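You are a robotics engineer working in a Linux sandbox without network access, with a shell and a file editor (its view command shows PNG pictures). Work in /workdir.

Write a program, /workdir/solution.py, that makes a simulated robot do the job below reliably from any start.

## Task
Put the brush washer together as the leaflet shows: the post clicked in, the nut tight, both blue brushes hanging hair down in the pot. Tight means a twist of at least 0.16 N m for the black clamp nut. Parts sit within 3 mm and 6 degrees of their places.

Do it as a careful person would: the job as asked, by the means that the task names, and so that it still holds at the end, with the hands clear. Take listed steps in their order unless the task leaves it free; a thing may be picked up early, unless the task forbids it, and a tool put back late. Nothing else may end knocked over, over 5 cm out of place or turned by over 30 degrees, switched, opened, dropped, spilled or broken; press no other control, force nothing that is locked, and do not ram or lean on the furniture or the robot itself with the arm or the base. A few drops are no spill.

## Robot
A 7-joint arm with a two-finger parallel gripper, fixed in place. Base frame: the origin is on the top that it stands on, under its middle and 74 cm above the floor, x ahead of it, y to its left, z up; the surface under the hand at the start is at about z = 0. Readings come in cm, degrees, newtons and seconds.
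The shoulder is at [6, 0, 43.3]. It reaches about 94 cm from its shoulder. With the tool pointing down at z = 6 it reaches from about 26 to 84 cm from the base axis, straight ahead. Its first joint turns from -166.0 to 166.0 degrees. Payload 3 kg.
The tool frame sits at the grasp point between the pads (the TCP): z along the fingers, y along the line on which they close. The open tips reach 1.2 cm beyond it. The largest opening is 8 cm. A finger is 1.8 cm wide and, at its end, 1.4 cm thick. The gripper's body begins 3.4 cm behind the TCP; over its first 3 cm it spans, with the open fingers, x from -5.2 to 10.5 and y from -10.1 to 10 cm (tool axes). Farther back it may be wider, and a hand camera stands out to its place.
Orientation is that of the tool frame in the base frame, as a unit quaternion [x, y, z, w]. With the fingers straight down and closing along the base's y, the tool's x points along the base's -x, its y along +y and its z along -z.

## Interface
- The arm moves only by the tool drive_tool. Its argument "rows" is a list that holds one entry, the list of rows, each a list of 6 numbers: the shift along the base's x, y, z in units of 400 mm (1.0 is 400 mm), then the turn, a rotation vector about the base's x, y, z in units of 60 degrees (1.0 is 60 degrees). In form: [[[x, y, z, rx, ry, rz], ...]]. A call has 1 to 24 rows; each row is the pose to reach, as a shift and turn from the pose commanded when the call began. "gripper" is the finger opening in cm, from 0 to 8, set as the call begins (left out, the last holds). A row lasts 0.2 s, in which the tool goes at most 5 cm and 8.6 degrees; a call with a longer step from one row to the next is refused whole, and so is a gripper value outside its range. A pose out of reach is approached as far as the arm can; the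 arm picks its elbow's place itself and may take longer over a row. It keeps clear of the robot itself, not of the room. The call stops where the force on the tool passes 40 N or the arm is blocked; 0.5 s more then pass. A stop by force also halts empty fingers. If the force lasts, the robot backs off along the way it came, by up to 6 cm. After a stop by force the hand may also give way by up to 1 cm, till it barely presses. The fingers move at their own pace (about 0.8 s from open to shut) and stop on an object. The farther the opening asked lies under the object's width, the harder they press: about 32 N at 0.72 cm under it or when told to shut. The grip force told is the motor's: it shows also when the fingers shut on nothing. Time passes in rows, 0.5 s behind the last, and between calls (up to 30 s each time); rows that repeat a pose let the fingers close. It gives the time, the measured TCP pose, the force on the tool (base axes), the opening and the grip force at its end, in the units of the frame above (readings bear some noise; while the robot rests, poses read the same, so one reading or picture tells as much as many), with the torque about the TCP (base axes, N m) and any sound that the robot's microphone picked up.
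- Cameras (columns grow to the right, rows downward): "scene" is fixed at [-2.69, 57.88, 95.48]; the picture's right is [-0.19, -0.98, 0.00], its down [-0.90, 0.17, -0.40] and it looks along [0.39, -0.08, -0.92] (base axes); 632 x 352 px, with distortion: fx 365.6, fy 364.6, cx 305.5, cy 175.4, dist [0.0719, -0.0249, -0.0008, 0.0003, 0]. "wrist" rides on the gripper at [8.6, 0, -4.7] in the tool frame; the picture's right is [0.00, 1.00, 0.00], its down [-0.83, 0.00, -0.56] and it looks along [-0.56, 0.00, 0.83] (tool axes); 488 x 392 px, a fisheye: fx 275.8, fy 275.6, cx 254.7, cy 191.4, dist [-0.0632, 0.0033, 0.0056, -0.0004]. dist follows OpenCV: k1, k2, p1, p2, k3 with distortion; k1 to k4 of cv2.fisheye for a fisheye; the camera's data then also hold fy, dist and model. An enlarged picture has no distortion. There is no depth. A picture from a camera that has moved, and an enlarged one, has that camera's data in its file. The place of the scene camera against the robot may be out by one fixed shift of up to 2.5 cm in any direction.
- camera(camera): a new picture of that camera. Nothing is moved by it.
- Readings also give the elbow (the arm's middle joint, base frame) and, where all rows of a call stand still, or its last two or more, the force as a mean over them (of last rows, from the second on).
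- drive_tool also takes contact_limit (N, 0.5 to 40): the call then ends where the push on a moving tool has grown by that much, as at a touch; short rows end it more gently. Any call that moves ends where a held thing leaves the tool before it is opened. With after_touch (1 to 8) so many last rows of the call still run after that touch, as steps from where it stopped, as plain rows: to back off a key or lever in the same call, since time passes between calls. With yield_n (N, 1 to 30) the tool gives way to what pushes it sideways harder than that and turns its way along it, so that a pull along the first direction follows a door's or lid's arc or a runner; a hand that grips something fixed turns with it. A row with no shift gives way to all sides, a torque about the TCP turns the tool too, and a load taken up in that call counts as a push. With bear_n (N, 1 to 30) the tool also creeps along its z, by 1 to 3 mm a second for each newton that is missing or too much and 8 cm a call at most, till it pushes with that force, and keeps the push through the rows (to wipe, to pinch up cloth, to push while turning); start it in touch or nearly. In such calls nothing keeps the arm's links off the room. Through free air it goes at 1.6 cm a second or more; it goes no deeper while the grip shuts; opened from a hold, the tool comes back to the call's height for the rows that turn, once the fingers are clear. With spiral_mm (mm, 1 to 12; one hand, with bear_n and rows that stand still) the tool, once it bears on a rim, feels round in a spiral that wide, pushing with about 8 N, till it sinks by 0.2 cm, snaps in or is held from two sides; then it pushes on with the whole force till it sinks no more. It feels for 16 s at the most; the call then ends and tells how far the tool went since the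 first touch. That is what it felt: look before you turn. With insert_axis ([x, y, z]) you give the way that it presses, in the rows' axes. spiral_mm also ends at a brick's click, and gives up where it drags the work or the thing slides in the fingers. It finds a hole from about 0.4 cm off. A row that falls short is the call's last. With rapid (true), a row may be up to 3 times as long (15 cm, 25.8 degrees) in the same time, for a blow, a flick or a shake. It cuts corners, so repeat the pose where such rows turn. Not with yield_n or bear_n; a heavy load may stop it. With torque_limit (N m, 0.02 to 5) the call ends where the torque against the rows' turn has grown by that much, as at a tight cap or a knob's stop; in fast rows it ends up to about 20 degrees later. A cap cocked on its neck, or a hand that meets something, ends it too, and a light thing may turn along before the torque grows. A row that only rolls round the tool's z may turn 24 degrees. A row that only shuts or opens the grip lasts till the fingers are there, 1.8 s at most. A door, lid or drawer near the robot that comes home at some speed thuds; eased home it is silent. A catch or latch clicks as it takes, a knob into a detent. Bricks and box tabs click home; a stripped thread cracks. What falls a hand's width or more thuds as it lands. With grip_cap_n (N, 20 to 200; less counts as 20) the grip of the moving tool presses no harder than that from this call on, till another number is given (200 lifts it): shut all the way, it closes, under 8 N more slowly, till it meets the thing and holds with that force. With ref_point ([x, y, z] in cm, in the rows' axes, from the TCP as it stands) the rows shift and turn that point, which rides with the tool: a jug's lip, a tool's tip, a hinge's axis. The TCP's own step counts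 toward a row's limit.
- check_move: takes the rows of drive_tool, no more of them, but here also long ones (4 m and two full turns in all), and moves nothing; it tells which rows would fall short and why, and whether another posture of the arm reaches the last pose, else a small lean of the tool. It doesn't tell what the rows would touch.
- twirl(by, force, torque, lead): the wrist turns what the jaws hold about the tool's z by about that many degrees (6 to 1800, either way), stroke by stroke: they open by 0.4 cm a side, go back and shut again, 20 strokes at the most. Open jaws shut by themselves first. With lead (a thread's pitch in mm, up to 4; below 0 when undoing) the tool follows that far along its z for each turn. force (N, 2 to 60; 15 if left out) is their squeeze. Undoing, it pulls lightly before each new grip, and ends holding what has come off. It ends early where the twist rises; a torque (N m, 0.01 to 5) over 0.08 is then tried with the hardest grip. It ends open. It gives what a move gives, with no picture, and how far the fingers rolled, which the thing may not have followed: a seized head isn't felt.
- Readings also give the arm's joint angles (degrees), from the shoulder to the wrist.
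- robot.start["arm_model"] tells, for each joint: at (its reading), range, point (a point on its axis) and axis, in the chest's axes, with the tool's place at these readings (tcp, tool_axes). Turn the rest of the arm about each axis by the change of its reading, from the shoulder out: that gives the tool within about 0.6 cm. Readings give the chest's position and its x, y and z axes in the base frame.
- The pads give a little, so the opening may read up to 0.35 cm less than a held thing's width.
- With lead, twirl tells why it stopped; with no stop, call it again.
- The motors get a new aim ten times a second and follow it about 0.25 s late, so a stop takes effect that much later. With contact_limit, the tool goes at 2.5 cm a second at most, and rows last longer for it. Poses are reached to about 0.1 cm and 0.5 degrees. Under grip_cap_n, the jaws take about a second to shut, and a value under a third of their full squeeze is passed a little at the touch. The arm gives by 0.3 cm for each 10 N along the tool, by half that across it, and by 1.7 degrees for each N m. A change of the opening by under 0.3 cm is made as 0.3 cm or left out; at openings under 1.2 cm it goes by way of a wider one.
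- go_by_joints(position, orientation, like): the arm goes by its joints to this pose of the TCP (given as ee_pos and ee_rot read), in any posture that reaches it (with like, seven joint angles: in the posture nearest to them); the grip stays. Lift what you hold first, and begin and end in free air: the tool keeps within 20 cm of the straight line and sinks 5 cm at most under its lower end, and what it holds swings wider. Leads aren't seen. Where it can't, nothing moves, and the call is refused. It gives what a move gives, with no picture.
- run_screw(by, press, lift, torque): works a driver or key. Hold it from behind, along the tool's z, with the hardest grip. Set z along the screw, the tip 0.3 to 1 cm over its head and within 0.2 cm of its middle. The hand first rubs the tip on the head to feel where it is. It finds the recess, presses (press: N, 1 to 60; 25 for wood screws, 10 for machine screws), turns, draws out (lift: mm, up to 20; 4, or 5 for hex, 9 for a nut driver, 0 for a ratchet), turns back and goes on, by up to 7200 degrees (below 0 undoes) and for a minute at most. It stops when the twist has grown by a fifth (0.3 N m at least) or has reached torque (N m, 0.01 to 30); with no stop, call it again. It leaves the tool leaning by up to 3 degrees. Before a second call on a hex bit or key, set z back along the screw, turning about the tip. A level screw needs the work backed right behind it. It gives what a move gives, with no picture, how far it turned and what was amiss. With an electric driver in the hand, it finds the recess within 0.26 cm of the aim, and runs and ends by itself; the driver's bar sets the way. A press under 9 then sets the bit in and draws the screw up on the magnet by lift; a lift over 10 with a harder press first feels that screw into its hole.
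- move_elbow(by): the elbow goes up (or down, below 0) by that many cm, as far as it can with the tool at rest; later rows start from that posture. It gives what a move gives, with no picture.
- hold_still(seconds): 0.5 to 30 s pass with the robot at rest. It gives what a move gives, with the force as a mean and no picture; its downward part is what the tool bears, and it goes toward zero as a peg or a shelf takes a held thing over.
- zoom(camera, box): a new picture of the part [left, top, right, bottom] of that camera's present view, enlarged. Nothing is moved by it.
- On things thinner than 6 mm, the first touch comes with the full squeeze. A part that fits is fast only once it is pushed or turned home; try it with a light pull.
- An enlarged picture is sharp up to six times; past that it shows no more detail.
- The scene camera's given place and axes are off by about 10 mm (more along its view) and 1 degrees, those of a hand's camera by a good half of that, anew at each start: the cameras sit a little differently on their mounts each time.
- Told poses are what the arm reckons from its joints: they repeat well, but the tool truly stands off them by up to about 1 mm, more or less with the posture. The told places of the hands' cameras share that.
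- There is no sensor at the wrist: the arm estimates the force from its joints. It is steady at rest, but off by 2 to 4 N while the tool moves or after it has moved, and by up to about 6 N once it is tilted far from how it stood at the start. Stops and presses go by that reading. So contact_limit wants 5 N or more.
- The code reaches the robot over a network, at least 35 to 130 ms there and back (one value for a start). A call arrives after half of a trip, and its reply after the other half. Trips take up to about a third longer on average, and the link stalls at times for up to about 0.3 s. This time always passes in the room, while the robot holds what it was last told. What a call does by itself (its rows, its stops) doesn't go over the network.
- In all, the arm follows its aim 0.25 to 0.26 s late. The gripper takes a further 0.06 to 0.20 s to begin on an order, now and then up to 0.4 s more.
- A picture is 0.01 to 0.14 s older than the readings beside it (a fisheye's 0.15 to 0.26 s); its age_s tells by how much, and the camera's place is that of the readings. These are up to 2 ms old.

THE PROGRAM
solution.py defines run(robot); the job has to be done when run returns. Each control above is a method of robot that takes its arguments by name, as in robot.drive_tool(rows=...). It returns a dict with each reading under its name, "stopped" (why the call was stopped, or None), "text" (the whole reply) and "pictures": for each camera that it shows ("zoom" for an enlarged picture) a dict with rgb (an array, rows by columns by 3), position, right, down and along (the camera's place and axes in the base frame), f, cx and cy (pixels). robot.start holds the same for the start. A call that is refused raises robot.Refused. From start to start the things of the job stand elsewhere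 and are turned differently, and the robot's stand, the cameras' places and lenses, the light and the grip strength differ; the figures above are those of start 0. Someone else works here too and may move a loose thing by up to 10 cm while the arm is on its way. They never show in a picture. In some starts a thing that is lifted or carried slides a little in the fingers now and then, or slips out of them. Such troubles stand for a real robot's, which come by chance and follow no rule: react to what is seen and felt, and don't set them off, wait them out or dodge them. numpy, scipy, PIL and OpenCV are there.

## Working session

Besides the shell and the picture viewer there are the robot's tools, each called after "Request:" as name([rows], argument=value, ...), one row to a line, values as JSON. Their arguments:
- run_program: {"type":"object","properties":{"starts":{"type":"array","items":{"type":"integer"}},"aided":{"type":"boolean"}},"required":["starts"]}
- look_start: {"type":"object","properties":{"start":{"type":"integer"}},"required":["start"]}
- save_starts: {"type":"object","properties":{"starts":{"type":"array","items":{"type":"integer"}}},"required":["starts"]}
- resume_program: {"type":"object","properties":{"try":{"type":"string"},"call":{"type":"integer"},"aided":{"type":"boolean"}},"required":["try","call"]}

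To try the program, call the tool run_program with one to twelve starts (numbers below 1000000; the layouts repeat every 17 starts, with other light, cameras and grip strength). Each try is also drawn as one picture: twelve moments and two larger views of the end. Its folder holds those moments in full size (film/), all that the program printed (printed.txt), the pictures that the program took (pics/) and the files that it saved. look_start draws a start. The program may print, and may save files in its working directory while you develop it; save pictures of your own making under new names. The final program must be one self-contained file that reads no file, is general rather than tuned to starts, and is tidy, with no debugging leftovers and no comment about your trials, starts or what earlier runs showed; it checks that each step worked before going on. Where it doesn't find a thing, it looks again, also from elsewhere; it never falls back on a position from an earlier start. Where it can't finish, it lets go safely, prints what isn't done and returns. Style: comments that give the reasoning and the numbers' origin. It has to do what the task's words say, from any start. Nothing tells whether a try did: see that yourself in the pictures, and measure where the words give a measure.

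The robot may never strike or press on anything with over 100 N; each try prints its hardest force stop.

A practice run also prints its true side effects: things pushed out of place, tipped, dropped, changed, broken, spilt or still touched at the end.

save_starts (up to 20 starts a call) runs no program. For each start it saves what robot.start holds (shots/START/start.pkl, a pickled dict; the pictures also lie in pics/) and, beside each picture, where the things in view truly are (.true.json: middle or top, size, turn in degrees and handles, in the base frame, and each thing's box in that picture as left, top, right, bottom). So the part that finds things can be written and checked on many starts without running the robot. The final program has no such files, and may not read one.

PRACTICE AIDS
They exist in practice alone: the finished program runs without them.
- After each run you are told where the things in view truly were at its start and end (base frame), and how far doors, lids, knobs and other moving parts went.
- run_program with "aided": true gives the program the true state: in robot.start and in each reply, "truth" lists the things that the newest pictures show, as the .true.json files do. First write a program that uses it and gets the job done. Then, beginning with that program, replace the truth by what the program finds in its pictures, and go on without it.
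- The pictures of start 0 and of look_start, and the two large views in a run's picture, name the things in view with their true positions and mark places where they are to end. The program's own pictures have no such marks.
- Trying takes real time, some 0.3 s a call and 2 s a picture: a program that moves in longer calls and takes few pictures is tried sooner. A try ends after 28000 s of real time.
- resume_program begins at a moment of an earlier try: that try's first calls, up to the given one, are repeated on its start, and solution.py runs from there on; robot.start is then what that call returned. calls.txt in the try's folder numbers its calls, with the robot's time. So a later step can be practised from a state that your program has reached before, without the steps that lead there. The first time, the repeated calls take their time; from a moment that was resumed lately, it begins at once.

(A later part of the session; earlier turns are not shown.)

```bash
cd /workdir && sed -n 1020,1450p solution.py
```

```text
    def facing(self, point, yaw, lean, distance, off=15.0):
        """The tool pose from which the point is that far away, off degrees from the fingers' direction."""
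        sight = distance * np.array([-np.sin(np.radians(off)), 0, np.cos(np.radians(off))])
        return shift(*point) @ fingers_down(yaw, lean) @ shift(*-(self.mount[:3, 3] + sight))


def nudges(x=(0,), y=(0,), z=(0,), about_y=(0,), about_z=(0,)):
    """All changes of pose that combine these shifts and turns."""
    return np.array([n for n in itertools.product(x, y, z, (0,), about_y, about_z) if any(n)], float)


def likeliest(measurements):
    return max(measurements, key=lambda measurement: measurement[1])


def likelier(kept, rival):
    """Of two measurements the one that begins from the known pose, unless the other is clearly better."""
    return rival if rival[1] > kept[1] + 0.08 else kept


def measure(views, parts, pose, spread, things, frame=None, reach=0.3, rivals=(), enough=0.8):
    """The pose that fits the pictures best, and the share of its edges that they show.

    The spread is along and about the axes of the frame; if none is given, x points level away from
    the last camera and z up.  An edge easily locks on to its neighbour, so a fit whose share is
    not enough is begun anew from each of the rival nudges."""
    if frame is None:
        x, y, _ = (pose - views[-1].camera)[:3, 3]
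        frame = shift(*pose[:3, 3]) @ turn(z=np.degrees(np.arctan2(y, x)))

    def fitted(start):
        def moved(x):
            return frame @ nudge(start + x) @ inverse(frame) @ pose

        x, share = fit(views, lambda x, view: ({name: moved(x) @ at for name, at in parts.items()}, view.camera),
                       spread, reach, things)
        return moved(x), share

    kept = fitted(np.zeros(6))
    if kept[1] > enough or not len(rivals):
        return kept
    return likelier(kept, likeliest(map(fitted, rivals)))


NEARER_OR_FARTHER = nudges(x=(-0.6, -0.4, -0.2, 0.2, 0.4, 0.6))

# ---------------------------------------------------------------- the survey

# The least likeness at which a thing counts as found from high up; the plainest things come first.
LIKENESS = {"hanger": 0.35, "block": 0.33, "brush 1": 0.15, "brush 2": 0.15, "pot": 0.35, "nut": 0.3, "sieve": 0.2}
# A thing shows about 0.7 of its edges where it is, 0.4 a few mm off, and 0.1 where it is absent.
SURE, LIKELY, DOUBTFUL = 0.7, 0.55, 0.33
# How far a pose is expected to be off: of a thing that rests on something level, and of any other.
LEVEL, ASKEW = (0.2, 0.2, 0.04, 0.1, 0.1, 2), (0.2, 0.2, 0.2, 3, 3, 3)
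LEFTMOST = 100.0                         # further round, the camera's pole is in the hand's way
IN_SIGHT = 20.0                          # so many cm of the washer's edges tell its place to about 1 mm


class Survey:
    """Finds the things on the table, and keeps the world up to date."""

    def __init__(self, arm, eye, world):
        self.arm, self.eye, self.world = arm, eye, world
        self.shoulder = arm.planner.shoulder
        self.mounted = {"foot": ITSELF}  # the assembled parts' poses in the foot's frame
        self.ground = []                 # points that are known to lie on the table
        self.at_first = None             # the scene from high up, before anything was touched

    # ---- from high up

    def azimuth(self, pose):
        x, y, _ = pose[:3, 3] - self.shoulder
        return np.degrees(np.arctan2(y, x))

    def high_up(self, azimuth):
        """The hand's pose near the robot from which its camera overlooks the table in that direction."""
        return shift(*self.shoulder[:2], 50) @ turn(z=azimuth) @ shift(34) @ fingers_down(180, 15)

    def overlook(self, azimuth, *offsets):
        """Views from high up, in those of the directions that the arm can turn to."""
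        views = []
        for direction in dict.fromkeys(min(azimuth + offset, LEFTMOST) for offset in offsets):
            if self.arm.go([self.high_up(direction)]) is not None:
                if self.arm.opening < WIDE_OPEN:
                    self.arm.grip(WIDE_OPEN)         # so that what lies straight ahead shows between the fingers
                views.append(self.eye.look())
        return views

    def begin(self):
        """Finds the foot, the leaflet and the wall, calibrates the camera, and then finds the parts."""
        arm, world = self.arm, self.world
        world["unknown"] = ITSELF
        if not arm.line(raised(arm.aim, max(45 - arm.aim[2, 3], 0))):
            raise Setback("the hand was stopped on its way up")
        views, ahead = [], self.azimuth(arm.pose)
        for offset in (0, 45, -45, 90, -90, 135, -135):
            views += self.overlook(ahead, offset)
            foot = self.find_foot(views, (0, 0), 100)
            if foot is not None:
                break
        else:
            raise Setback("the foot was not found")
        ahead = self.azimuth(foot)
        views += self.overlook(ahead, 30, -30, 0)
        foot = self.find_foot(views, (0, 0), 100)
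        if foot is None:
            raise Setback("the foot was not found again")
        self.set_foot(foot)
        for offset in (60, -60, 90, -90):
            if self.find_leaflet(views):
                break
            views += self.overlook(ahead, offset)
        self.at_first = Scene(views, {})

        top = carry(foot, FOOT_TOP * UP)
        for yaw, lean, distance in ((180, 0, 23), (270, -15, 24), (90, 0, 27), (0, 15, 25), (180, -20, 26)):
            stations = [self.eye.facing(top, ahead + yaw + more, lean, distance + back, max(15, lean + 10))
                        for more in (0, -20, 20, -40) for back in (0, 5)]
            if arm.go(stations) is not None:
                views.append(self.eye.look())
        mount, foot, share = calibrate(views, foot, world)
        if share < SURE:
            raise Setback("the camera could not be calibrated on the foot")
        self.eye.mount[:], world.table = mount, foot[2, 3]
        self.set_foot(foot)
        self.find_leaflet(views)
        self.find_parts(views)
        self.ground = [np.r_[pose[:2, 3], world.table] for pose in world.but("robot", "leaflet").values()]

    def find_foot(self, views, middle, reach):
        screens = {name: self.world[name] for name in ("robot", "leaflet") if name in self.world}
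        scene = Scene(views, screens | self.arm.carried)
        foot, score = scene.search(self.mounted, ITSELF, self.world, middle, reach, 1.0)
        return foot if score > 0.3 else None

    def find_leaflet(self, views):
        page, score = Scene(views, {}).search({"page": ITSELF}, PAGE_SLOPE, self.world, (0, 0), 130, 1.0)
        if score < 0.2:
            return False
        self.world["leaflet"] = page @ LEAFLET_OF_PAGE
        # The wall stands a hand's width behind the leaflet and meets the table in a dark line.
        stand, line = page @ inverse(PAGE_SLOPE), Looks({"skirting": ITSELF}, 60 * UP)
        wall, score = Scene(views, self.world.but()).polish(line, [stand @ shift(y=31)], 1.5,
                                                            np.array([0, 6, 0, 0, 0, 8]), stand[:3, :3])
        self.world["wall"] = wall if score > 0.25 else stand @ shift(y=24)
        return True

    def find_parts(self, views):
        """Finds the parts that still lie as they were laid out; for missing ones it looks from further sides.

        Gives the likeliest pose of each, also of those that it doesn't believe in."""
        world, before, guesses = self.world, dict(self.world), {}
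        loose = [name for name in LIKENESS if name not in self.mounted]
        in_block = "post" not in self.mounted
        for offsets in ((15, -15), (50, -50), ()):
            for name in loose + ["post"] * in_block:
                world.pop(name, None)
            # Each thing found hides its pixels from the searches that follow.
            for name in loose:
                resting = ON_REST if kind(name) == "brush" else ITSELF
                pose, score = Scene(views, world.but()).search({name: ITSELF}, resting, world, world["foot"][:2, 3], 60)
                if pose is None:
                    continue
                guesses[name] = pose
                # What shows where it stood before needs less proof.
                stayed = any(kind(other) == kind(name) and gap(pose, at) < 1 for other, at in before.items())
                if score > LIKENESS[name] / (1 + stayed):
                    world[name] = pose
                    if name == "block" and in_block:
                        world["post"] = raised(pose, BLOCK_TOP)
            if all(name in world for name in loose):
                break
            views = views + self.overlook(self.azimuth(world["foot"]), *offsets)
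        if "rest" not in world and "brush 1" in world and "brush 2" in world:
            middle = (world["brush 1"] + world["brush 2"])[:3] @ (0, 0, 0.3, 0.5)
            world["rest"] = shift(*middle[:2], world.table) @ turn(z=heading(world["brush 1"]))
        world.pop("unknown", None)
        return guesses

    # ---- the washer, which is light and shifts when it is touched

    def washer_at(self, foot):
        return {name: foot @ at for name, at in self.mounted.items()}

    def set_foot(self, foot):
        self.world.update(self.washer_at(foot))

    def on_washer(self, pose):
        return bool(SOLIDS["foot"][0].beside(carry(inverse(self.world["foot"]), pose[:3, 3])) < 0)

    def landmarks(self):
        """What the washer is measured by: the foot, and the hanger once that is clamped to it."""
        return {name: self.mounted[name] for name in ("foot", "hanger")[:1 + ("nut" in self.mounted)]}

    def washer_in_sight(self, tool):
        return self.eye.would_see(tool, {name: self.world[name] for name in self.landmarks()}, self.world.but())

    def track(self, views):
        """Measures the washer anew; False if the pictures don't show it."""
        world, parts = self.world, self.landmarks()

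        def measured(foot):
            things = world.but() | self.washer_at(foot) | self.arm.carried
            # Its edges lie a little differently in each light, which a small freedom in height takes up.
            return measure(views, parts, foot, (0.15, 0.15, 0.05, 1e-3, 1e-3, 0.7),
                           {name: pose for name, pose in things.items() if name not in parts},
                           reach=0.5, rivals=nudges(x=(-0.3, 0, 0.3), about_z=(-3, 0, 3)))

        foot, share = measured(world["foot"])
        if share < LIKELY and (elsewhere := self.find_foot(views, world["foot"][:2, 3], 20)) is not None:
            foot, share = likelier((foot, share), measured(elsewhere))
        # A small shift is believed only if it is well borne out.
        if share > (LIKELY if gap(foot, world["foot"]) < 1 else (LIKELY + DOUBTFUL) / 2):
            self.set_foot(shift(*foot[:2, 3], world.table) @ turn(z=heading(foot)))
        return share > DOUBTFUL

    # ---- single parts, from near by

    def follow(self, parts, expected, views):
        """Measures things where they are expected or, if they don't show well there, where they were moved to."""
        others = self.world.but(*parts)

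        def measured(pose):
            return measure(views, parts, pose, LEVEL, others, rivals=NEARER_OR_FARTHER)

        kept = measured(expected)
        if kept[1] > SURE:
            return kept
        resting = shift(*-expected[:2, 3], -self.world.table) @ expected
        found, _ = Scene(views, others).search(parts, resting, self.world, expected[:2, 3], 14)
        return kept if found is None else likelier(kept, measured(found))

    def walk_round(self, name):
        """Pictures of a part from three sides, if possible slanting by 35 degrees, which tells heights well."""
        pose, yaws, views = self.world[name], ANY_SPIN, []
        for _ in range(3):
            ways = list(itertools.product(yaws, (-20, 0), (24, 30)))
            choice = self.arm.go([self.eye.facing(middle_of(name, pose), *way) for way in ways],
                                 [0.2 * lean + 0.1 * distance for _, lean, distance in ways])
            if choice is None:
                break
            views += self.eye.closer(self.eye.look(), {name: ITSELF}, pose, self.world.but(name))
            yaws = [yaw for yaw in yaws if np.cos(np.radians(yaw - ways[choice][0])) < 0.1]
        return views

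    def lying_about(self, name, views, *areas):
        """The part's likeliest poses, lying any way on a thing, or on the table within the areas (middle, reach)."""
        world = self.world
        levels = [(Scene(views, world.but(name), self.at_first), 0.0, areas)]
        for support in world.but(name).keys() & SUPPORTS:
            height = carry(world[support], bodies(support)[0].top * UP)[2] - world.table
            levels.append((Scene(views, world.but(name, "foot", support), self.at_first), height,
                           [(world[support][:2, 3], 10)]))
        found = [scene.search({name: ITSELF}, raised(resting, height), world, *area)
                 for scene, height, areas in levels for area in areas for resting in rests(name)]
        return [pose for pose, score in sorted(found, key=lambda each: -each[1]) if score > 0.05]

    def which_way_up(self, views, nut):
        """A fallen nut's head fits nearly as well the wrong way up, but the nut then floats or sinks in."""
        def measured(pose):
            pose, share = measure(views, {"nut": ITSELF}, pose, LEVEL, self.world.but("nut"))
            # It measures up to 0.2 above what it truly lies on.
            above = self.world.distance(load_of({"nut": pose})[:, :3], ("nut", "pot", "sieve")).min()
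            return pose, share - 0.5 * max(-above, 0, above - 0.2)

        return likeliest(measured(nut @ way) for way in (ITSELF, shift(z=NUT_BOSS + NUT_TOP) @ turn(y=180)))

    def examine(self, name, guess, again=True):
        """Measures a part from all round the place where it is thought to be; gives the share of it that shows."""
        world, parts = self.world, {name: ITSELF}
        world[name], before = guess, world["foot"]
        views = self.walk_round(name)
        if not views:
            return 0.0
        if self.on_washer(guess) and self.track(views):
            guess = world["foot"] @ inverse(before) @ guess
        others = world.but(name)

        def measured(pose, spread, rivals=()):
            found = measure(views, parts, pose, spread, others, rivals=rivals)
            return self.which_way_up(views, found[0]) if name == "nut" and pose[2, 3] < POST_SHOULDER else found

        best = likelier(measured(guess, LEVEL, nudges(x=(-0.4, 0, 0.4), y=(-0.4, 0, 0.4))),
                        measured(guess, ASKEW, nudges(z=(0.35, 0.7))))
        if best[1] < LIKELY:
            for pose in [guess] + self.lying_about(name, views, (guess[:2, 3], 10))[:3]:
                leaning = Scene(views, world.but(name, *SUPPORTS)).tumble(parts, pose)
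                best = likelier(best, likelier(measured(pose, LEVEL), measured(leaning, ASKEW)))
        if name == "post" and tilt(best[0]) > 45:
            # Lying, it fits nearly as well end for end, or slid along itself.
            ends = ITSELF, shift(z=POST_SHOULDER) @ turn(y=180)
            best = likeliest(measured(best[0] @ end @ shift(z=slide), LEVEL)
                             for end in ends for slide in np.arange(-6, 6.1, 0.5))
        world[name] = best[0]
        # What was only glimpsed at the side of the pictures is walked round in its turn.
        if again and best[1] > DOUBTFUL and apart(name, best[0], guess) > 5:
            return self.examine(name, best[0], again=False)
        return best[1]

    def locate(self, name, last, seat):
        """Looks the table over anew, and then closely at each place where the part may have ended up."""
        world = self.world
        near_seat, known = self.on_washer(last), world.get(name)
        # Each time from slightly other sides, since the fingers hide a piece of each picture.
        aside = self.arm.planner.random.uniform(-12, 12)
        views = self.overlook(self.azimuth(last) + aside, 10, -10)
        views += self.overlook(self.azimuth(world["foot"]) + aside, 30, 0, -30)
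        if not views or not self.track(views):
            raise Setback("the washer was not found again")
        laid_out = self.find_parts(views).get(name)
        fallen = self.lying_about(name, views, (last[:2, 3], 25), (world["foot"][:2, 3], 60))
        guesses = [world["foot"] @ seat if near_seat else None, known, world.get(name), *fallen, laid_out]
        guesses = [guess for guess in guesses if guess is not None]
        best = None, (LIKELY + DOUBTFUL) / 2
        for i, guess in enumerate(guesses):
            if best[1] < LIKELY and all(apart(name, guess, earlier) > 3 for earlier in guesses[:i]):
                share = self.examine(name, guess)
                best = likeliest([best, (world[name], share)])
        world.pop(name, None)
        if best[0] is None:
            raise Setback(f"the {name} was not found")
        world[name] = best[0]

# ---------------------------------------------------------------- handling the parts

class Handling(NamedTuple):
    """How a kind of part is gripped and set in."""
    # Where the TCP goes (x and z in the part's frame), and the width that the fingers read there.
    # The first spot serves to mount the part, the others only to move it to a handier place.
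    spots: tuple
    spins: tuple                         # turns of the hand about the part's axis that grip it alike
    leans: tuple                         # and its leans about the closing line; large ones serve a fallen part
    opening: float                       # of the fingers, before and after the grip
    entry: float                         # how far above its seat it first meets the other parts
    slack: float                         # how far above its seat it may come to a stop once it is in
    catch: float                         # how far beside its seat it still finds its way in
    swing: float                         # how far it is apt to swing in the fingers between two looks
    sides: tuple = (0.0,)                # how far beside the spot the fingers close


def leans_to(most, step=15):
    return tuple(range(-most, most + 1, step))


HANDLING = {
    # The pot is wider than the fingers open, so it is taken by its wall.
    "pot": Handling(((0, 4.2, 0.4), (0, 5.9, 0.45)), ANY_SPIN, leans_to(45), opening=3.0,
                    entry=0.8, slack=0.4, catch=0.15, swing=2, sides=(3.98, -3.98)),
    "sieve": Handling(((0, 6.1, 1.3),), ANY_SPIN, leans_to(140, 14), opening=3.0,
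                      entry=5.8, slack=0.5, catch=0.2, swing=2),
    "post": Handling(((0, 9.25, 1.6), (0, 5.0, 1.6), (0, 1.0, 1.6)), (0, 90, 180, 270), leans_to(135), opening=4.0,
                     entry=1.4, slack=0.6, catch=0.2, swing=2),
    # The hanger's sides are parallel at its wide end only, far from its centre of weight.
    "hanger": Handling(((7.95, 1.0, 6.35), (4.0, 1.0, 5.55), (0.2, 1.0, 3.7)), (0, 180), leans_to(30, 10),
                       opening=WIDE_OPEN, entry=2.0, slack=0.4, catch=0.1, swing=8),
    # The nut slides over the stud's end till its thread bears, about 0.7 above its seat.
    "nut": Handling(((0, 1.55, 2.7), (0, 0.6, 2.7)), ANY_SPIN, leans_to(180), opening=5.0,
                    entry=1.1, slack=0.92, catch=0.11, swing=1),
    # A brush is taken across its collar; the hand then lies nearly level when the brush hangs.
    "brush": Handling(((0, 1.6, 1.25), (0, 4.5, 0.65), (0, -2.5, 0.65), (0, 7.4, 0.4)), tuple(range(0, 360, 15)),
                      (75, 82, 90, 105, -65, -75, -90, -105), opening=3.0, entry=8.5, slack=0.8, catch=0.2, swing=4),
}
ORDER = ("pot", "sieve", "post", "hanger", "nut", "brush 1", "brush 2")
GROUND = ("table", "rest")               # what the fingers come close to as they take a part
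FITTINGS = ("foot", "pot", "sieve", "post", "hanger", "block")       # and what it meets as it is set in
STANDOFF = 9.0                           # the hand looks at a part from this far back
HOVER = 3.0                              # a carried part clears what it is to enter by this much
TOUCH = 7.0                              # a touch, clear of the 4 N that the force errs by in motion
TWIST = 0.3                              # N m: the 0.16 asked for, and the 0.12 that the reading errs by
ATTEMPTS = 10                            # for each part
# Till the nut clamps it, the hanger droops as far as the play of its square hole lets it.
DROOP = shift(0.8) @ turn(y=6) @ shift(-0.8)
# Spots on a honeycomb, from the middle outwards; each point between them is within 1 of one.
PROBES = sorted(((1.5 * (a + b / 2), 1.3 * b) for a in range(-2, 3) for b in range(-2, 3) if abs(a + b) < 3),
                key=lambda spot: np.hypot(*spot))


class Job:
    def __init__(self, robot):
        self.robot, self.world = robot, World()
        self.planner = Planner(robot.start, self.world)
        self.arm = Arm(robot, self.planner)
        self.eye = Eye(robot, self.arm)
        self.survey = Survey(self.arm, self.eye, self.world)
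        self.mounted = self.survey.mounted
        self.set_in = set()              # the parts that the hand has set in their seats, and fastened if need be
        self.missing = {}                # where each part that is being looked for was last known to be
        self.failed = Counter()          # how often the hand has gone for each spot since its last good grip
        self.origin = None               # where the held part was taken from
        self.width = 0.0                 # what the fingers should read on it
        self.bias = ITSELF               # what the pictures err by on the held part, in the tool frame
        self.shown = 0.0                 # the share of its edges that showed when it was gripped
        self.hold_seen = True            # whether the last picture showed how it lies in the fingers

    # ---- planning

    def seat(self, name):
        """The part's place in the foot's frame."""
        if kind(name) != "brush":
            return SEAT[name]
        holes = [self.mounted["hanger"] @ shift(x, y, HANGER_TOP) for x, y in HOLES]
        holes = [at for at in holes if all(gap(at, other) > 2 for other in self.mounted.values())]
        # The hole farther from the robot is filled first, while no other brush stands in the way.
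        return max(holes, key=lambda at: gap(self.world["foot"] @ at, shift(*self.planner.shoulder)))

    def seats(self, name):
        """The seat, in all the turns that the part fits it in."""
        spins = (0,) if name == "hanger" else HANDLING[kind(name)].spins
        return [self.seat(name) @ turn(z=spin) for spin in spins]

    def free_spot(self, name):
        """A spot of the table with room for the part, between the places where things first stood."""
        ground = self.survey.ground
        spots = np.array([a + (b - a) * part for a in ground for b in ground for part in (0.25, 0.5)])
        room = self.world.distance(spots, ("table", name))
        # The arm is most at ease about 50 cm from its shoulder.
        ease = np.minimum(room, 14) - 0.3 * np.abs(np.linalg.norm((spots - self.planner.shoulder)[:, :2], axis=1) - 50)
        return shift(*spots[ease.argmax()])

    def grips(self, name, spot):
        """The tool poses that would grip the part at that spot, from above and clear of what it lies on."""
        how, world, pose = HANDLING[kind(name)], self.world, self.world[name]
        tips = [(x, y, FINGER_REACH) for x in (-FINGER_HALF, FINGER_HALF) for y in (-spot[2] / 2, spot[2] / 2)]
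        tools = [pose @ shift(spot[0], 0, spot[1]) @ turn(z=spin) @ shift(y=side) @ fingers_down(0, lean)
                 for spin in how.spins for side in how.sides for lean in how.leans]
        # Only a brush that hangs in the washer is taken with the hand level.
        flattest = 0.3 if kind(name) == "brush" and tilt(pose) < 30 else -0.6
        tools = [tool for tool in tools if tool[2, 2] < flattest and abs(tool[2, 1]) < 0.3]
        # The fingertips stay 0.15 above the table, the floor of the brushes' rest, the foot and the block.
        floor = world.table + REST_FLOOR * (kind(name) == "brush" and pose[2, 3] > world.table + 1.2)
        rises = [0.15 - min(ends[:, 2].min() - floor, world.distance(ends, world.keys() - {"foot", "block"}).min())
```

```bash
cd /workdir && sed -n 1450,1866p solution.py
```

```text
        rises = [0.15 - min(ends[:, 2].min() - floor, world.distance(ends, world.keys() - {"foot", "block"}).min())
                 for tool in tools for ends in [carry(tool, tips)]]
        return [raised(tool, max(rise, 0)) for tool, rise in zip(tools, rises) if rise < FINGER_REACH]

    def ways_in(self, name, hold, places, joints):
        """Rates the hand's moves above each of the places, down to it and back from it.

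        Gives the cost, index and first posture of the best."""
        how, goals = HANDLING[kind(name)], places @ inverse(hold)
        # The fingers have to open sideways.
        level = np.flatnonzero(np.abs(goals[:, 2, 1]) < np.abs(goals[:, 2, 1]).min() + 0.1)
        ways = [[raised(goal, how.entry + HOVER), goal, backed(goal, STANDOFF)] for goal in goals[level]]
        costs, postures = self.planner.rate(ways, joints, how.opening, GROUND + FITTINGS, load_of({name: hold}))
        return costs.min(), level[costs.argmin()], postures[costs.argmin()]

    def plan(self, name, places, spot):
        """The tool pose and posture that best serve both to take the part and to set it in one of the places."""
        how, world = HANDLING[kind(name)], self.world
        tools = self.grips(name, spot)
        if not tools:
            return None
        costs, postures = self.planner.rate([[backed(tool, STANDOFF), tool, raised(tool, how.entry + HOVER)]
                                             for tool in tools], self.arm.joints, how.opening, (name, *GROUND))
        costs += [8 * (1 + tool[2, 2]) + 5 * abs(tool[2, 1]) for tool in tools]      # upright is best
        pose, options = world.pop(name), []
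        for i in np.argsort(costs)[:np.isfinite(costs).sum()]:
            cost = self.ways_in(name, inverse(tools[i]) @ pose, places, postures[i])[0]
            if np.isfinite(cost):
                options.append((costs[i] + cost, i))
            if len(options) == 10:
                break
        world[name] = pose
        return (tools[min(options)[1]], postures[min(options)[1]]) if options else None

    # ---- watching

    def sight(self, name):
        """Measures a part from the standoff; gives what it was measured by, and the pictures."""
        world, expected = self.world, self.world[name]
        # The bright steel of the post hardly shows against the table; the block that it stands in does.
        in_block = name == "post" and "block" in world and gap(expected, raised(world["block"], BLOCK_TOP)) < 0.8
        parts = {"block": shift(z=-BLOCK_TOP), name: ITSELF} if in_block else {name: ITSELF}
        views = self.eye.closer(self.eye.look(), parts, expected, world.but(*parts))
        pose, share = self.survey.follow(parts, expected, views)
        if share < DOUBTFUL:
            raise Setback(f"the {name} is not where it was")
        world.update({part: pose @ at for part, at in parts.items()})
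        if gap(pose, expected) > 2 or pose[:3, 0] @ expected[:3, 0] < 0.98:
            raise Setback(f"the {name} has moved")
        return parts, views

    def hold_in(self, view):
        """The held part as it should show, in the tool frame, and the sharpest picture of it."""
        parts = {name: self.bias @ hold for name, hold in self.arm.held.items()}
        return parts, self.eye.closer(view, parts, view.tool, self.world.but())[-1:]

    def learn_bias(self, view):
        """Before the gripped part is lifted, whatever else the picture shows of it is the picture's error."""
        self.bias = ITSELF
        parts, views = self.hold_in(view)
        pose, self.shown = measure(views, parts, view.tool, (0.1, 0.1, 0.1, 0.5, 0.7, 0.7), self.world.but(),
                                   view.tool, 0.2)
        self.bias = inverse(view.tool) @ pose

    def check_hold(self, view):
        """Corrects the held part's pose if it has moved in the fingers by more than the pictures err."""
        (name, hold), = self.arm.held.items()
        (parts, views), tool, swing = self.hold_in(view), view.tool, HANDLING[kind(name)].swing
        # The fingers let it slide downwards and swing about their closing line.  A part that lay
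        # on its side is turned over in the air, so that it may have slid another way before.
        frame = tool @ turn(y=np.degrees(np.arctan2(-tool[2, 0], -tool[2, 2])))
        sideways, swing = ((0, -0.35, 0.35), max(swing, 4)) if tilt(self.origin) > 45 else ((0,), swing)
        points = load_of({name: ITSELF})[:, :3]
        # It is still between them: its top, or the nut's widest line, hasn't passed their tips.
        farthest = carry(tool @ hold, points)[:, 2].max() - tool[2, 3] + FINGER_REACH
        farthest = min(farthest, 1.0) if name == "nut" else farthest
        rivals = nudges(x=sideways, z=np.arange(0, max(farthest, 0.4), 0.35),
                        about_y=np.arange(-(swing // 4), swing // 4 + 1) * 4)
        pose, share = measure(views, parts, tool, (0.02 + 0.4 * max(sideways), 0.03, 0.2, 0.4, swing / 3, 0.4),
                              self.world.but(), frame, 0.2, rivals, enough=max(0.9 * self.shown, LIKELY - 0.1))
        seen = inverse(self.bias) @ inverse(tool) @ pose @ parts[name]
        moved = np.linalg.norm(carry(seen, points) - carry(hold, points), axis=1).max()
        # In its true pose it shows 0.8 or more of what it did at first, in a wrong one about half.
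        self.hold_seen = share > 0.65 * self.shown
        if moved > 0.15 and self.hold_seen and share > DOUBTFUL:
            self.arm.held[name] = seen

    def well_gripped(self):
        """False if the fingers are on a thinner or thicker piece than was meant, or the part has swung far."""
        return abs(self.arm.width - self.width) < 0.25 and self.hold_seen

    def observe(self):
        """Checks the hold and, if enough of it is in sight, the washer's place."""
        world, view, foot = self.world, self.eye.look(), self.world["foot"]
        self.check_hold(view)
        if not self.hold_seen:
            raise Setback("the part has turned in the fingers")
        if self.survey.washer_in_sight(view.tool) > IN_SIGHT:
            parts = self.survey.landmarks()
            found = self.survey.track(self.eye.closer(view, parts, foot, world.but(*parts) | self.arm.carried))
            if not found or gap(world["foot"], foot) > 1.5:
                raise Setback("the washer is not where it was")

    def is_in(self, name, place, tolerance):
        """Whether the held part has come down into the place."""
        x, y, z = (self.arm.carried[name] - place)[:3, 3]
        return np.hypot(x, y) < tolerance and -0.5 < z < HANDLING[kind(name)].slack

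    def sits(self, name):
        """Whether the part, as last measured, is in its seat, with a margin to the 3 mm and 6 degrees asked for."""
        place = self.world["foot"] @ self.seat(name) @ (DROOP if name == "hanger" else ITSELF)
        # Only the sieve is free to stand off its middle; the others, once in, can't be far from it.
        return (name in self.set_in and tilt(inverse(place) @ self.world[name]) < 4.5
                and gap(place, self.world[name]) < (0.22 if name == "sieve" else 0.35))

    # ---- taking

    def take(self, name, spot, tool, posture):
        how, arm, world = HANDLING[kind(name)], self.arm, self.world
        grip = inverse(world[name]) @ tool
        arm.grip(how.opening)
        arm.travel(backed(tool, STANDOFF), posture)
        parts, views = self.sight(name)
        tool = world[name] @ grip
        self.failed[spot] += 1
        if not all(arm.line(backed(tool, back), step, contact_limit=TOUCH) for back, step in ((5, 3.0), (0.4, 0.4))):
            raise Setback(f"the hand met something on its way to the {name}")
        # A second look from so much nearer tells depth from place, and shows that the part is still there.
        others = world.but(*parts)
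        near = self.eye.closer(self.eye.look(), parts, world[name], others)
        pose, share = measure(views + near, parts, world[name], LEVEL, others, rivals=NEARER_OR_FARTHER)
        still = measure(near, parts, pose, (0.03,) * 6, others, reach=0.05)[1]
        if min(share, still) < DOUBTFUL:
            raise Setback(f"the {name} is not between the fingers")
        world[name] = pose
        arm.aim = arm.pose
        if not arm.line(pose @ grip, 0.15, rest=1, contact_limit=TOUCH):
            arm.line(backed(arm.pose, 0.1))
        # Closing, the fingers centre the part between them and square it; the rest stays as it was.
        x, _, z = (inverse(arm.pose) @ pose @ grip)[:3, 3]
        arm.grip(0)
        self.width, self.hold_seen = spot[2], True
        if not self.well_gripped():
            raise Setback(f"the fingers closed to {arm.width:.1f} cm on the {name}")
        self.failed.clear()
        self.origin = world.pop(name)
        arm.held = {name: shift(x, 0, z) @ inverse(grip)}
        self.learn_bias(self.eye.look())

    def lift(self, name):
        """Lifts the held part straight up into free air, and further if it slides down in the fingers."""
        arm = self.arm
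        for height in (HANDLING[kind(name)].entry + HOVER, HOVER):
            if self.world.distance(carry(arm.pose, arm.load[:, :3])).min() > HOVER / 2:
                return
            if not arm.line(raised(arm.aim, height), 0.8):
                raise Setback(f"the {name} is caught on something")
            self.check_hold(self.eye.look())

    def fetch(self, name):
        """Grips the part so that it can be mounted; if no grip serves, it is first laid down more handily."""
        if name not in self.world:
            raise Setback(f"the {name} was not found")
        how = HANDLING[kind(name)]
        for _ in range(3):
            # A spot that has failed twice waits till the others have had their turn.
            spots = sorted(how.spots, key=lambda spot: self.failed[spot] // 2)
            if spots[0] == how.spots[0] and (plan := self.plan(name, self.world["foot"] @ self.seats(name), spots[0])):
                return self.take(name, spots[0], *plan)
            # Only on something raised can the hand lean far enough to turn the flat nut over.
            on_block = name == "nut" and "block" in self.world
            free = raised(self.world["block"], BLOCK_TOP) if on_block else self.free_spot(name)
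            for resting, spot in itertools.product(rests(name), spots):
                places = [free @ turn(z=yaw) @ resting @ turn(z=spin)
                          for yaw in ANY_SPIN for spin in (how.spins if tilt(resting) > 1 else (0,))]
                if plan := self.plan(name, places, spot):
                    self.take(name, spot, *plan)
                    self.set_aside(name, places)
                    break
            else:
                break
        raise Setback(f"the {name} can't be gripped where it is")

    # ---- setting down

    def way_to(self, name, places):
        """Which of the places the held part is best brought to, and the hand's pose and posture above it."""
        hold = self.arm.held[name]
        cost, choice, posture = self.ways_in(name, hold, places, self.arm.joints)
        if np.isinf(cost):
            raise Setback(f"the {name} can't be brought to its place as it is held")
        return choice, raised(places[choice] @ inverse(hold), HANDLING[kind(name)].entry + HOVER), posture

    def vantage(self, above, posture):
        """If the hand and its load would hide the washer there: a pose and posture near by that show it."""
        if self.survey.washer_in_sight(above) > IN_SIGHT + 3:
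            return []
        tools = [shift(*carry(turn(z=azimuth), (out, 0, up))) @ above
                 for azimuth in ANY_SPIN for out in (7, 13) for up in (-7, 0, 6)]
        costs, postures = self.planner.rate([[tool] for tool in tools], posture, self.arm.width,
                                            load=self.arm.load + (0, 0, 0, 2))
        for i in np.flatnonzero(np.isfinite(costs)):
            seen = self.survey.washer_in_sight(tools[i])
            costs[i] += 0.1 * gap(tools[i], above) - 0.15 * min(seen, 50) if seen > IN_SIGHT + 3 else np.inf
        return [(tools[costs.argmin()], postures[costs.argmin()])] if np.isfinite(costs.min()) else []

    def settle(self, name, place):
        """Sets the held part down from above the place, which is a function since the washer may shift.

        Where it meets a rim it is lifted and tried beside: rubbing round would drag the washer along."""
        how, arm = HANDLING[kind(name)], self.arm

        def goal(height, x=0.0, y=0.0):
            return shift(x * how.catch, y * how.catch, height) @ place() @ inverse(arm.held[name])

        # It stops once on the way, since a part that has slid in the fingers comes down sooner.
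        arm.line(goal(how.entry + 1.2), 1.0, rest=1, contact_limit=2 * TOUCH)
        self.observe()
        # Steering from where the hand truly stands takes out what the arm falls short by.
        arm.aim = arm.pose
        for probe in PROBES:
            arm.line(goal(how.entry + 0.3, *probe), 1.0, rest=1, contact_limit=2 * TOUCH)
            if name == "hanger":
                # It swings up in the fingers before a touch is felt, so its square hole has to catch by itself.
                if arm.line(goal(1.1, *probe), 0.15, contact_limit=TOUCH):
                    arm.wobble(goal(0.35, *probe), 0.17)
            touched = not arm.line(goal(-0.2 if name == "hanger" else -0.6, *probe), 0.15, contact_limit=TOUCH)
            # The long parts may give way in the fingers, so the hand's height alone proves nothing for them.
            if how.swing > 2:
                self.observe()
            if self.is_in(name, place(), 0.8):
                return
            rise = goal(how.entry + 0.3)[2, 3] - arm.pose[2, 3]
            if not touched or rise < 0 or name == "hanger":
                break
            arm.line(raised(arm.pose, rise), 0.5)
            self.check_hold(self.eye.look())
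        raise Setback(f"the {name} did not go into its place")

    def insert(self, name):
        """Carries the held part to the washer and sets it in."""
        arm, world, seats = self.arm, self.world, self.seats(name)
        self.lift(name)
        choice, above, posture = self.way_to(name, world["foot"] @ seats)
        for stop in self.vantage(above, posture) + [(above, posture)]:
            if self.well_gripped():
                arm.travel(*stop)
                self.observe()
        if not self.well_gripped():
            raise Setback(f"the {name} has slid out of its grip")
        self.settle(name, lambda: world["foot"] @ seats[choice])

    def set_aside(self, name, places):
        """Puts the held part down in one of the places."""
        self.lift(name)
        choice, above, posture = self.way_to(name, places)
        self.arm.travel(above, posture)
        self.check_hold(self.eye.look())
        self.settle(name, lambda: places[choice])
        self.let_go(name)
        self.world[name] = places[choice]

    def put_back(self, name):
        """Returns the held part to where it was taken from or, failing that, lowers it onto a free spot."""
        arm = self.arm
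        if self.hold_seen:
            with suppress(Setback):
                self.set_aside(name, [self.origin])
        if arm.held:
            with suppress(Setback):
                self.lift(name)
                # High enough for the longest part, however it hangs.
                above, slant = raised(self.free_spot(name), 18), shift(*-arm.pose[:3, 3]) @ arm.pose
                arm.go([above @ turn(z=yaw) @ slant for yaw in ANY_SPIN])
        if arm.held:
            arm.line(raised(arm.aim, self.world.table - arm.aim[2, 3]), 0.4, contact_limit=TOUCH)
            self.let_go(name)

    def let_go(self, name):
        """Opens the fingers and, if they are close to anything, draws them straight back."""
        arm = self.arm
        self.world.update(arm.carried)
        arm.held = {}
        arm.grip(max(arm.opening, HANDLING[kind(name)].opening))
        if self.planner.room(arm.pose[None], finger_balls(arm.width))[0] < HOVER:
            arm.line(backed(arm.aim, STANDOFF), 1.5)

    # ---- fastening

    def press_home(self):
        """Presses the post down ever harder, till it clicks."""
        arm = self.arm
        touch, resting = arm.aim, arm.force[2]
        # The arm gives by 0.3 cm for each 10 N, and the click takes 25 N at the most.
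        for depth in np.arange(0.3, 2.6, 0.15):
            if "snap" in arm.heard or arm.force[2] - resting > 30 or not arm.line(raised(touch, -depth), 0.1, rest=2):
                break
        arm.line(raised(arm.aim, arm.pose[2, 3] - arm.aim[2, 3]), 0.2)
        if "snap" not in arm.heard:
            raise Setback("the post did not click in")

    def tighten(self):
        """Screws down the nut that sits on the stud, with the hand upright."""
        arm, how = self.arm, HANDLING["nut"]
        spot = how.spots[0][1] * UP
        upright = shift(*carry(arm.pose @ arm.held.pop("nut"), spot)) @ fingers_down(heading(arm.pose))
        if tilt(inverse(upright) @ arm.pose) > 2 or gap(upright, arm.pose) > 0.2:
            arm.grip(how.opening)
            arm.line(upright, 0.5, rest=1)
        seated = carry(self.world["foot"] @ SEAT["nut"], spot)[2]
        # It has six turns to go, and one call of the twirl makes at least two.
        rolled = 0
        for _ in range(6):
            reply = arm.note(self.robot.twirl(by=1800, force=15, torque=TWIST, lead=10 * PITCH))
            arm.aim = arm.pose
            if reply["stopped"] and "twist" not in reply["stopped"]:
                raise Setback(f"the nut could not be turned ({reply['stopped']})")
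            # A twist that rises sooner than that is believed only if a fresh try gets no further.
            rolled += reply["fingers rolled"]
            if reply["stopped"] and (rolled > 5 * 360 or reply["fingers rolled"] < 15):
                return
            # Over many strokes the hand lags behind the nut, and would lose its hold on it.
            arm.line(raised(arm.pose, seated + 0.3 - arm.pose[2, 3]), 0.3, contact_limit=TOUCH)
        raise Setback("the nut did not come tight")

    # ---- the whole

    def assemble(self, name):
        """Brings the part from wherever it is to its seat, fastens it and lets it go."""
        # Even a part that falls straight into its seat is taken again and set down properly.
        self.set_in.discard(name)
        if not self.arm.held:
            self.fetch(name)
        # A post or nut that is in already may be fast there, and is not pulled at.
        if name not in ("post", "nut") or not self.is_in(name, self.world["foot"] @ self.seat(name), 0.5):
            self.insert(name)
        if name == "post":
            self.press_home()
        if name == "nut":
            self.tighten()
        self.set_in.add(name)
        self.let_go(name)

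    def confirm(self, name):
        """Counts the part as mounted if it is seen, from all round, to sit in its seat."""
        seat = self.seat(name) @ (DROOP if name == "hanger" else ITSELF)
        if self.survey.examine(name, self.world["foot"] @ seat) < DOUBTFUL or not self.sits(name):
            raise Setback(f"the {name} does not sit as it should")
        # The nut has drawn the hanger level, and turned it as far as the play of its square hole allows.
        if name == "nut":
            self.mounted["hanger"] = SEAT["hanger"]
            if self.survey.examine("hanger", self.world["foot"] @ SEAT["hanger"]) > LIKELY:
                self.mounted["hanger"] = inverse(self.world["foot"]) @ self.world["hanger"]
            if tilt(self.mounted["hanger"]) > 3:
                self.set_in.discard(name)
                raise Setback("the nut does not clamp the hanger")
        self.mounted[name] = inverse(self.world["foot"]) @ self.world[name]
        self.survey.set_foot(self.world["foot"])

    def recover(self, name, attempt):
        """A part in the hand is tried twice more and then put back.  With the hand empty, it is looked for anew."""
        if self.arm.held and (attempt % 3 == 0 or not self.well_gripped()):
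            self.put_back(name)
        if not self.arm.held:
            last = self.missing.setdefault(name, self.world.get(name, self.arm.pose))
            self.let_go(name)
            self.survey.locate(name, last, self.seat(name))
            del self.missing[name]

    def mount(self, name, attempt):
        if attempt:
            self.recover(name, attempt)
        if not (attempt and name in self.world and self.sits(name)):
            self.assemble(name)
        self.confirm(name)
        # A brush that hung there before may have been jolted out.
        for other in [other for other in self.mounted if other != name and kind(other) == kind(name)]:
            del self.mounted[other]
            self.confirm(other)

    def carry_out(self):
        """Works through the steps, each as often as it needs, till all are done or one has no attempts left."""
        attempts = Counter()
        while todo := ["table"] * (not self.survey.ground) + [name for name in ORDER if name not in self.mounted]:
            step = todo[0]
            if attempts[step] == ATTEMPTS:
                return
            try:
                if step == "table":
                    self.survey.begin()
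                else:
                    self.mount(step, attempts[step])
            except Setback as setback:
                print(f"Setback: {setback}.")
            attempts[step] += 1

    def withdraw(self):
        """Puts down whatever is still held, and takes the hand well clear."""
        arm, anyway = self.arm, suppress(Setback, self.robot.Refused)
        for name in list(arm.held):
            with anyway:
                self.put_back(name)
        with anyway:
            arm.go([self.survey.high_up(min(self.survey.azimuth(arm.pose) + offset, LEFTMOST))
                    for offset in (0, 30, -30)])


def run(robot):
    job = Job(robot)
    try:
        job.carry_out()
    except robot.Refused as refusal:
        print(f"The robot refused a call: {refusal}")
    finally:
        job.withdraw()
    left = [name for name in ORDER if name not in job.mounted]
    print(f"Not done: {', '.join(left)} not mounted." if left else "The brush washer is put together.")
```

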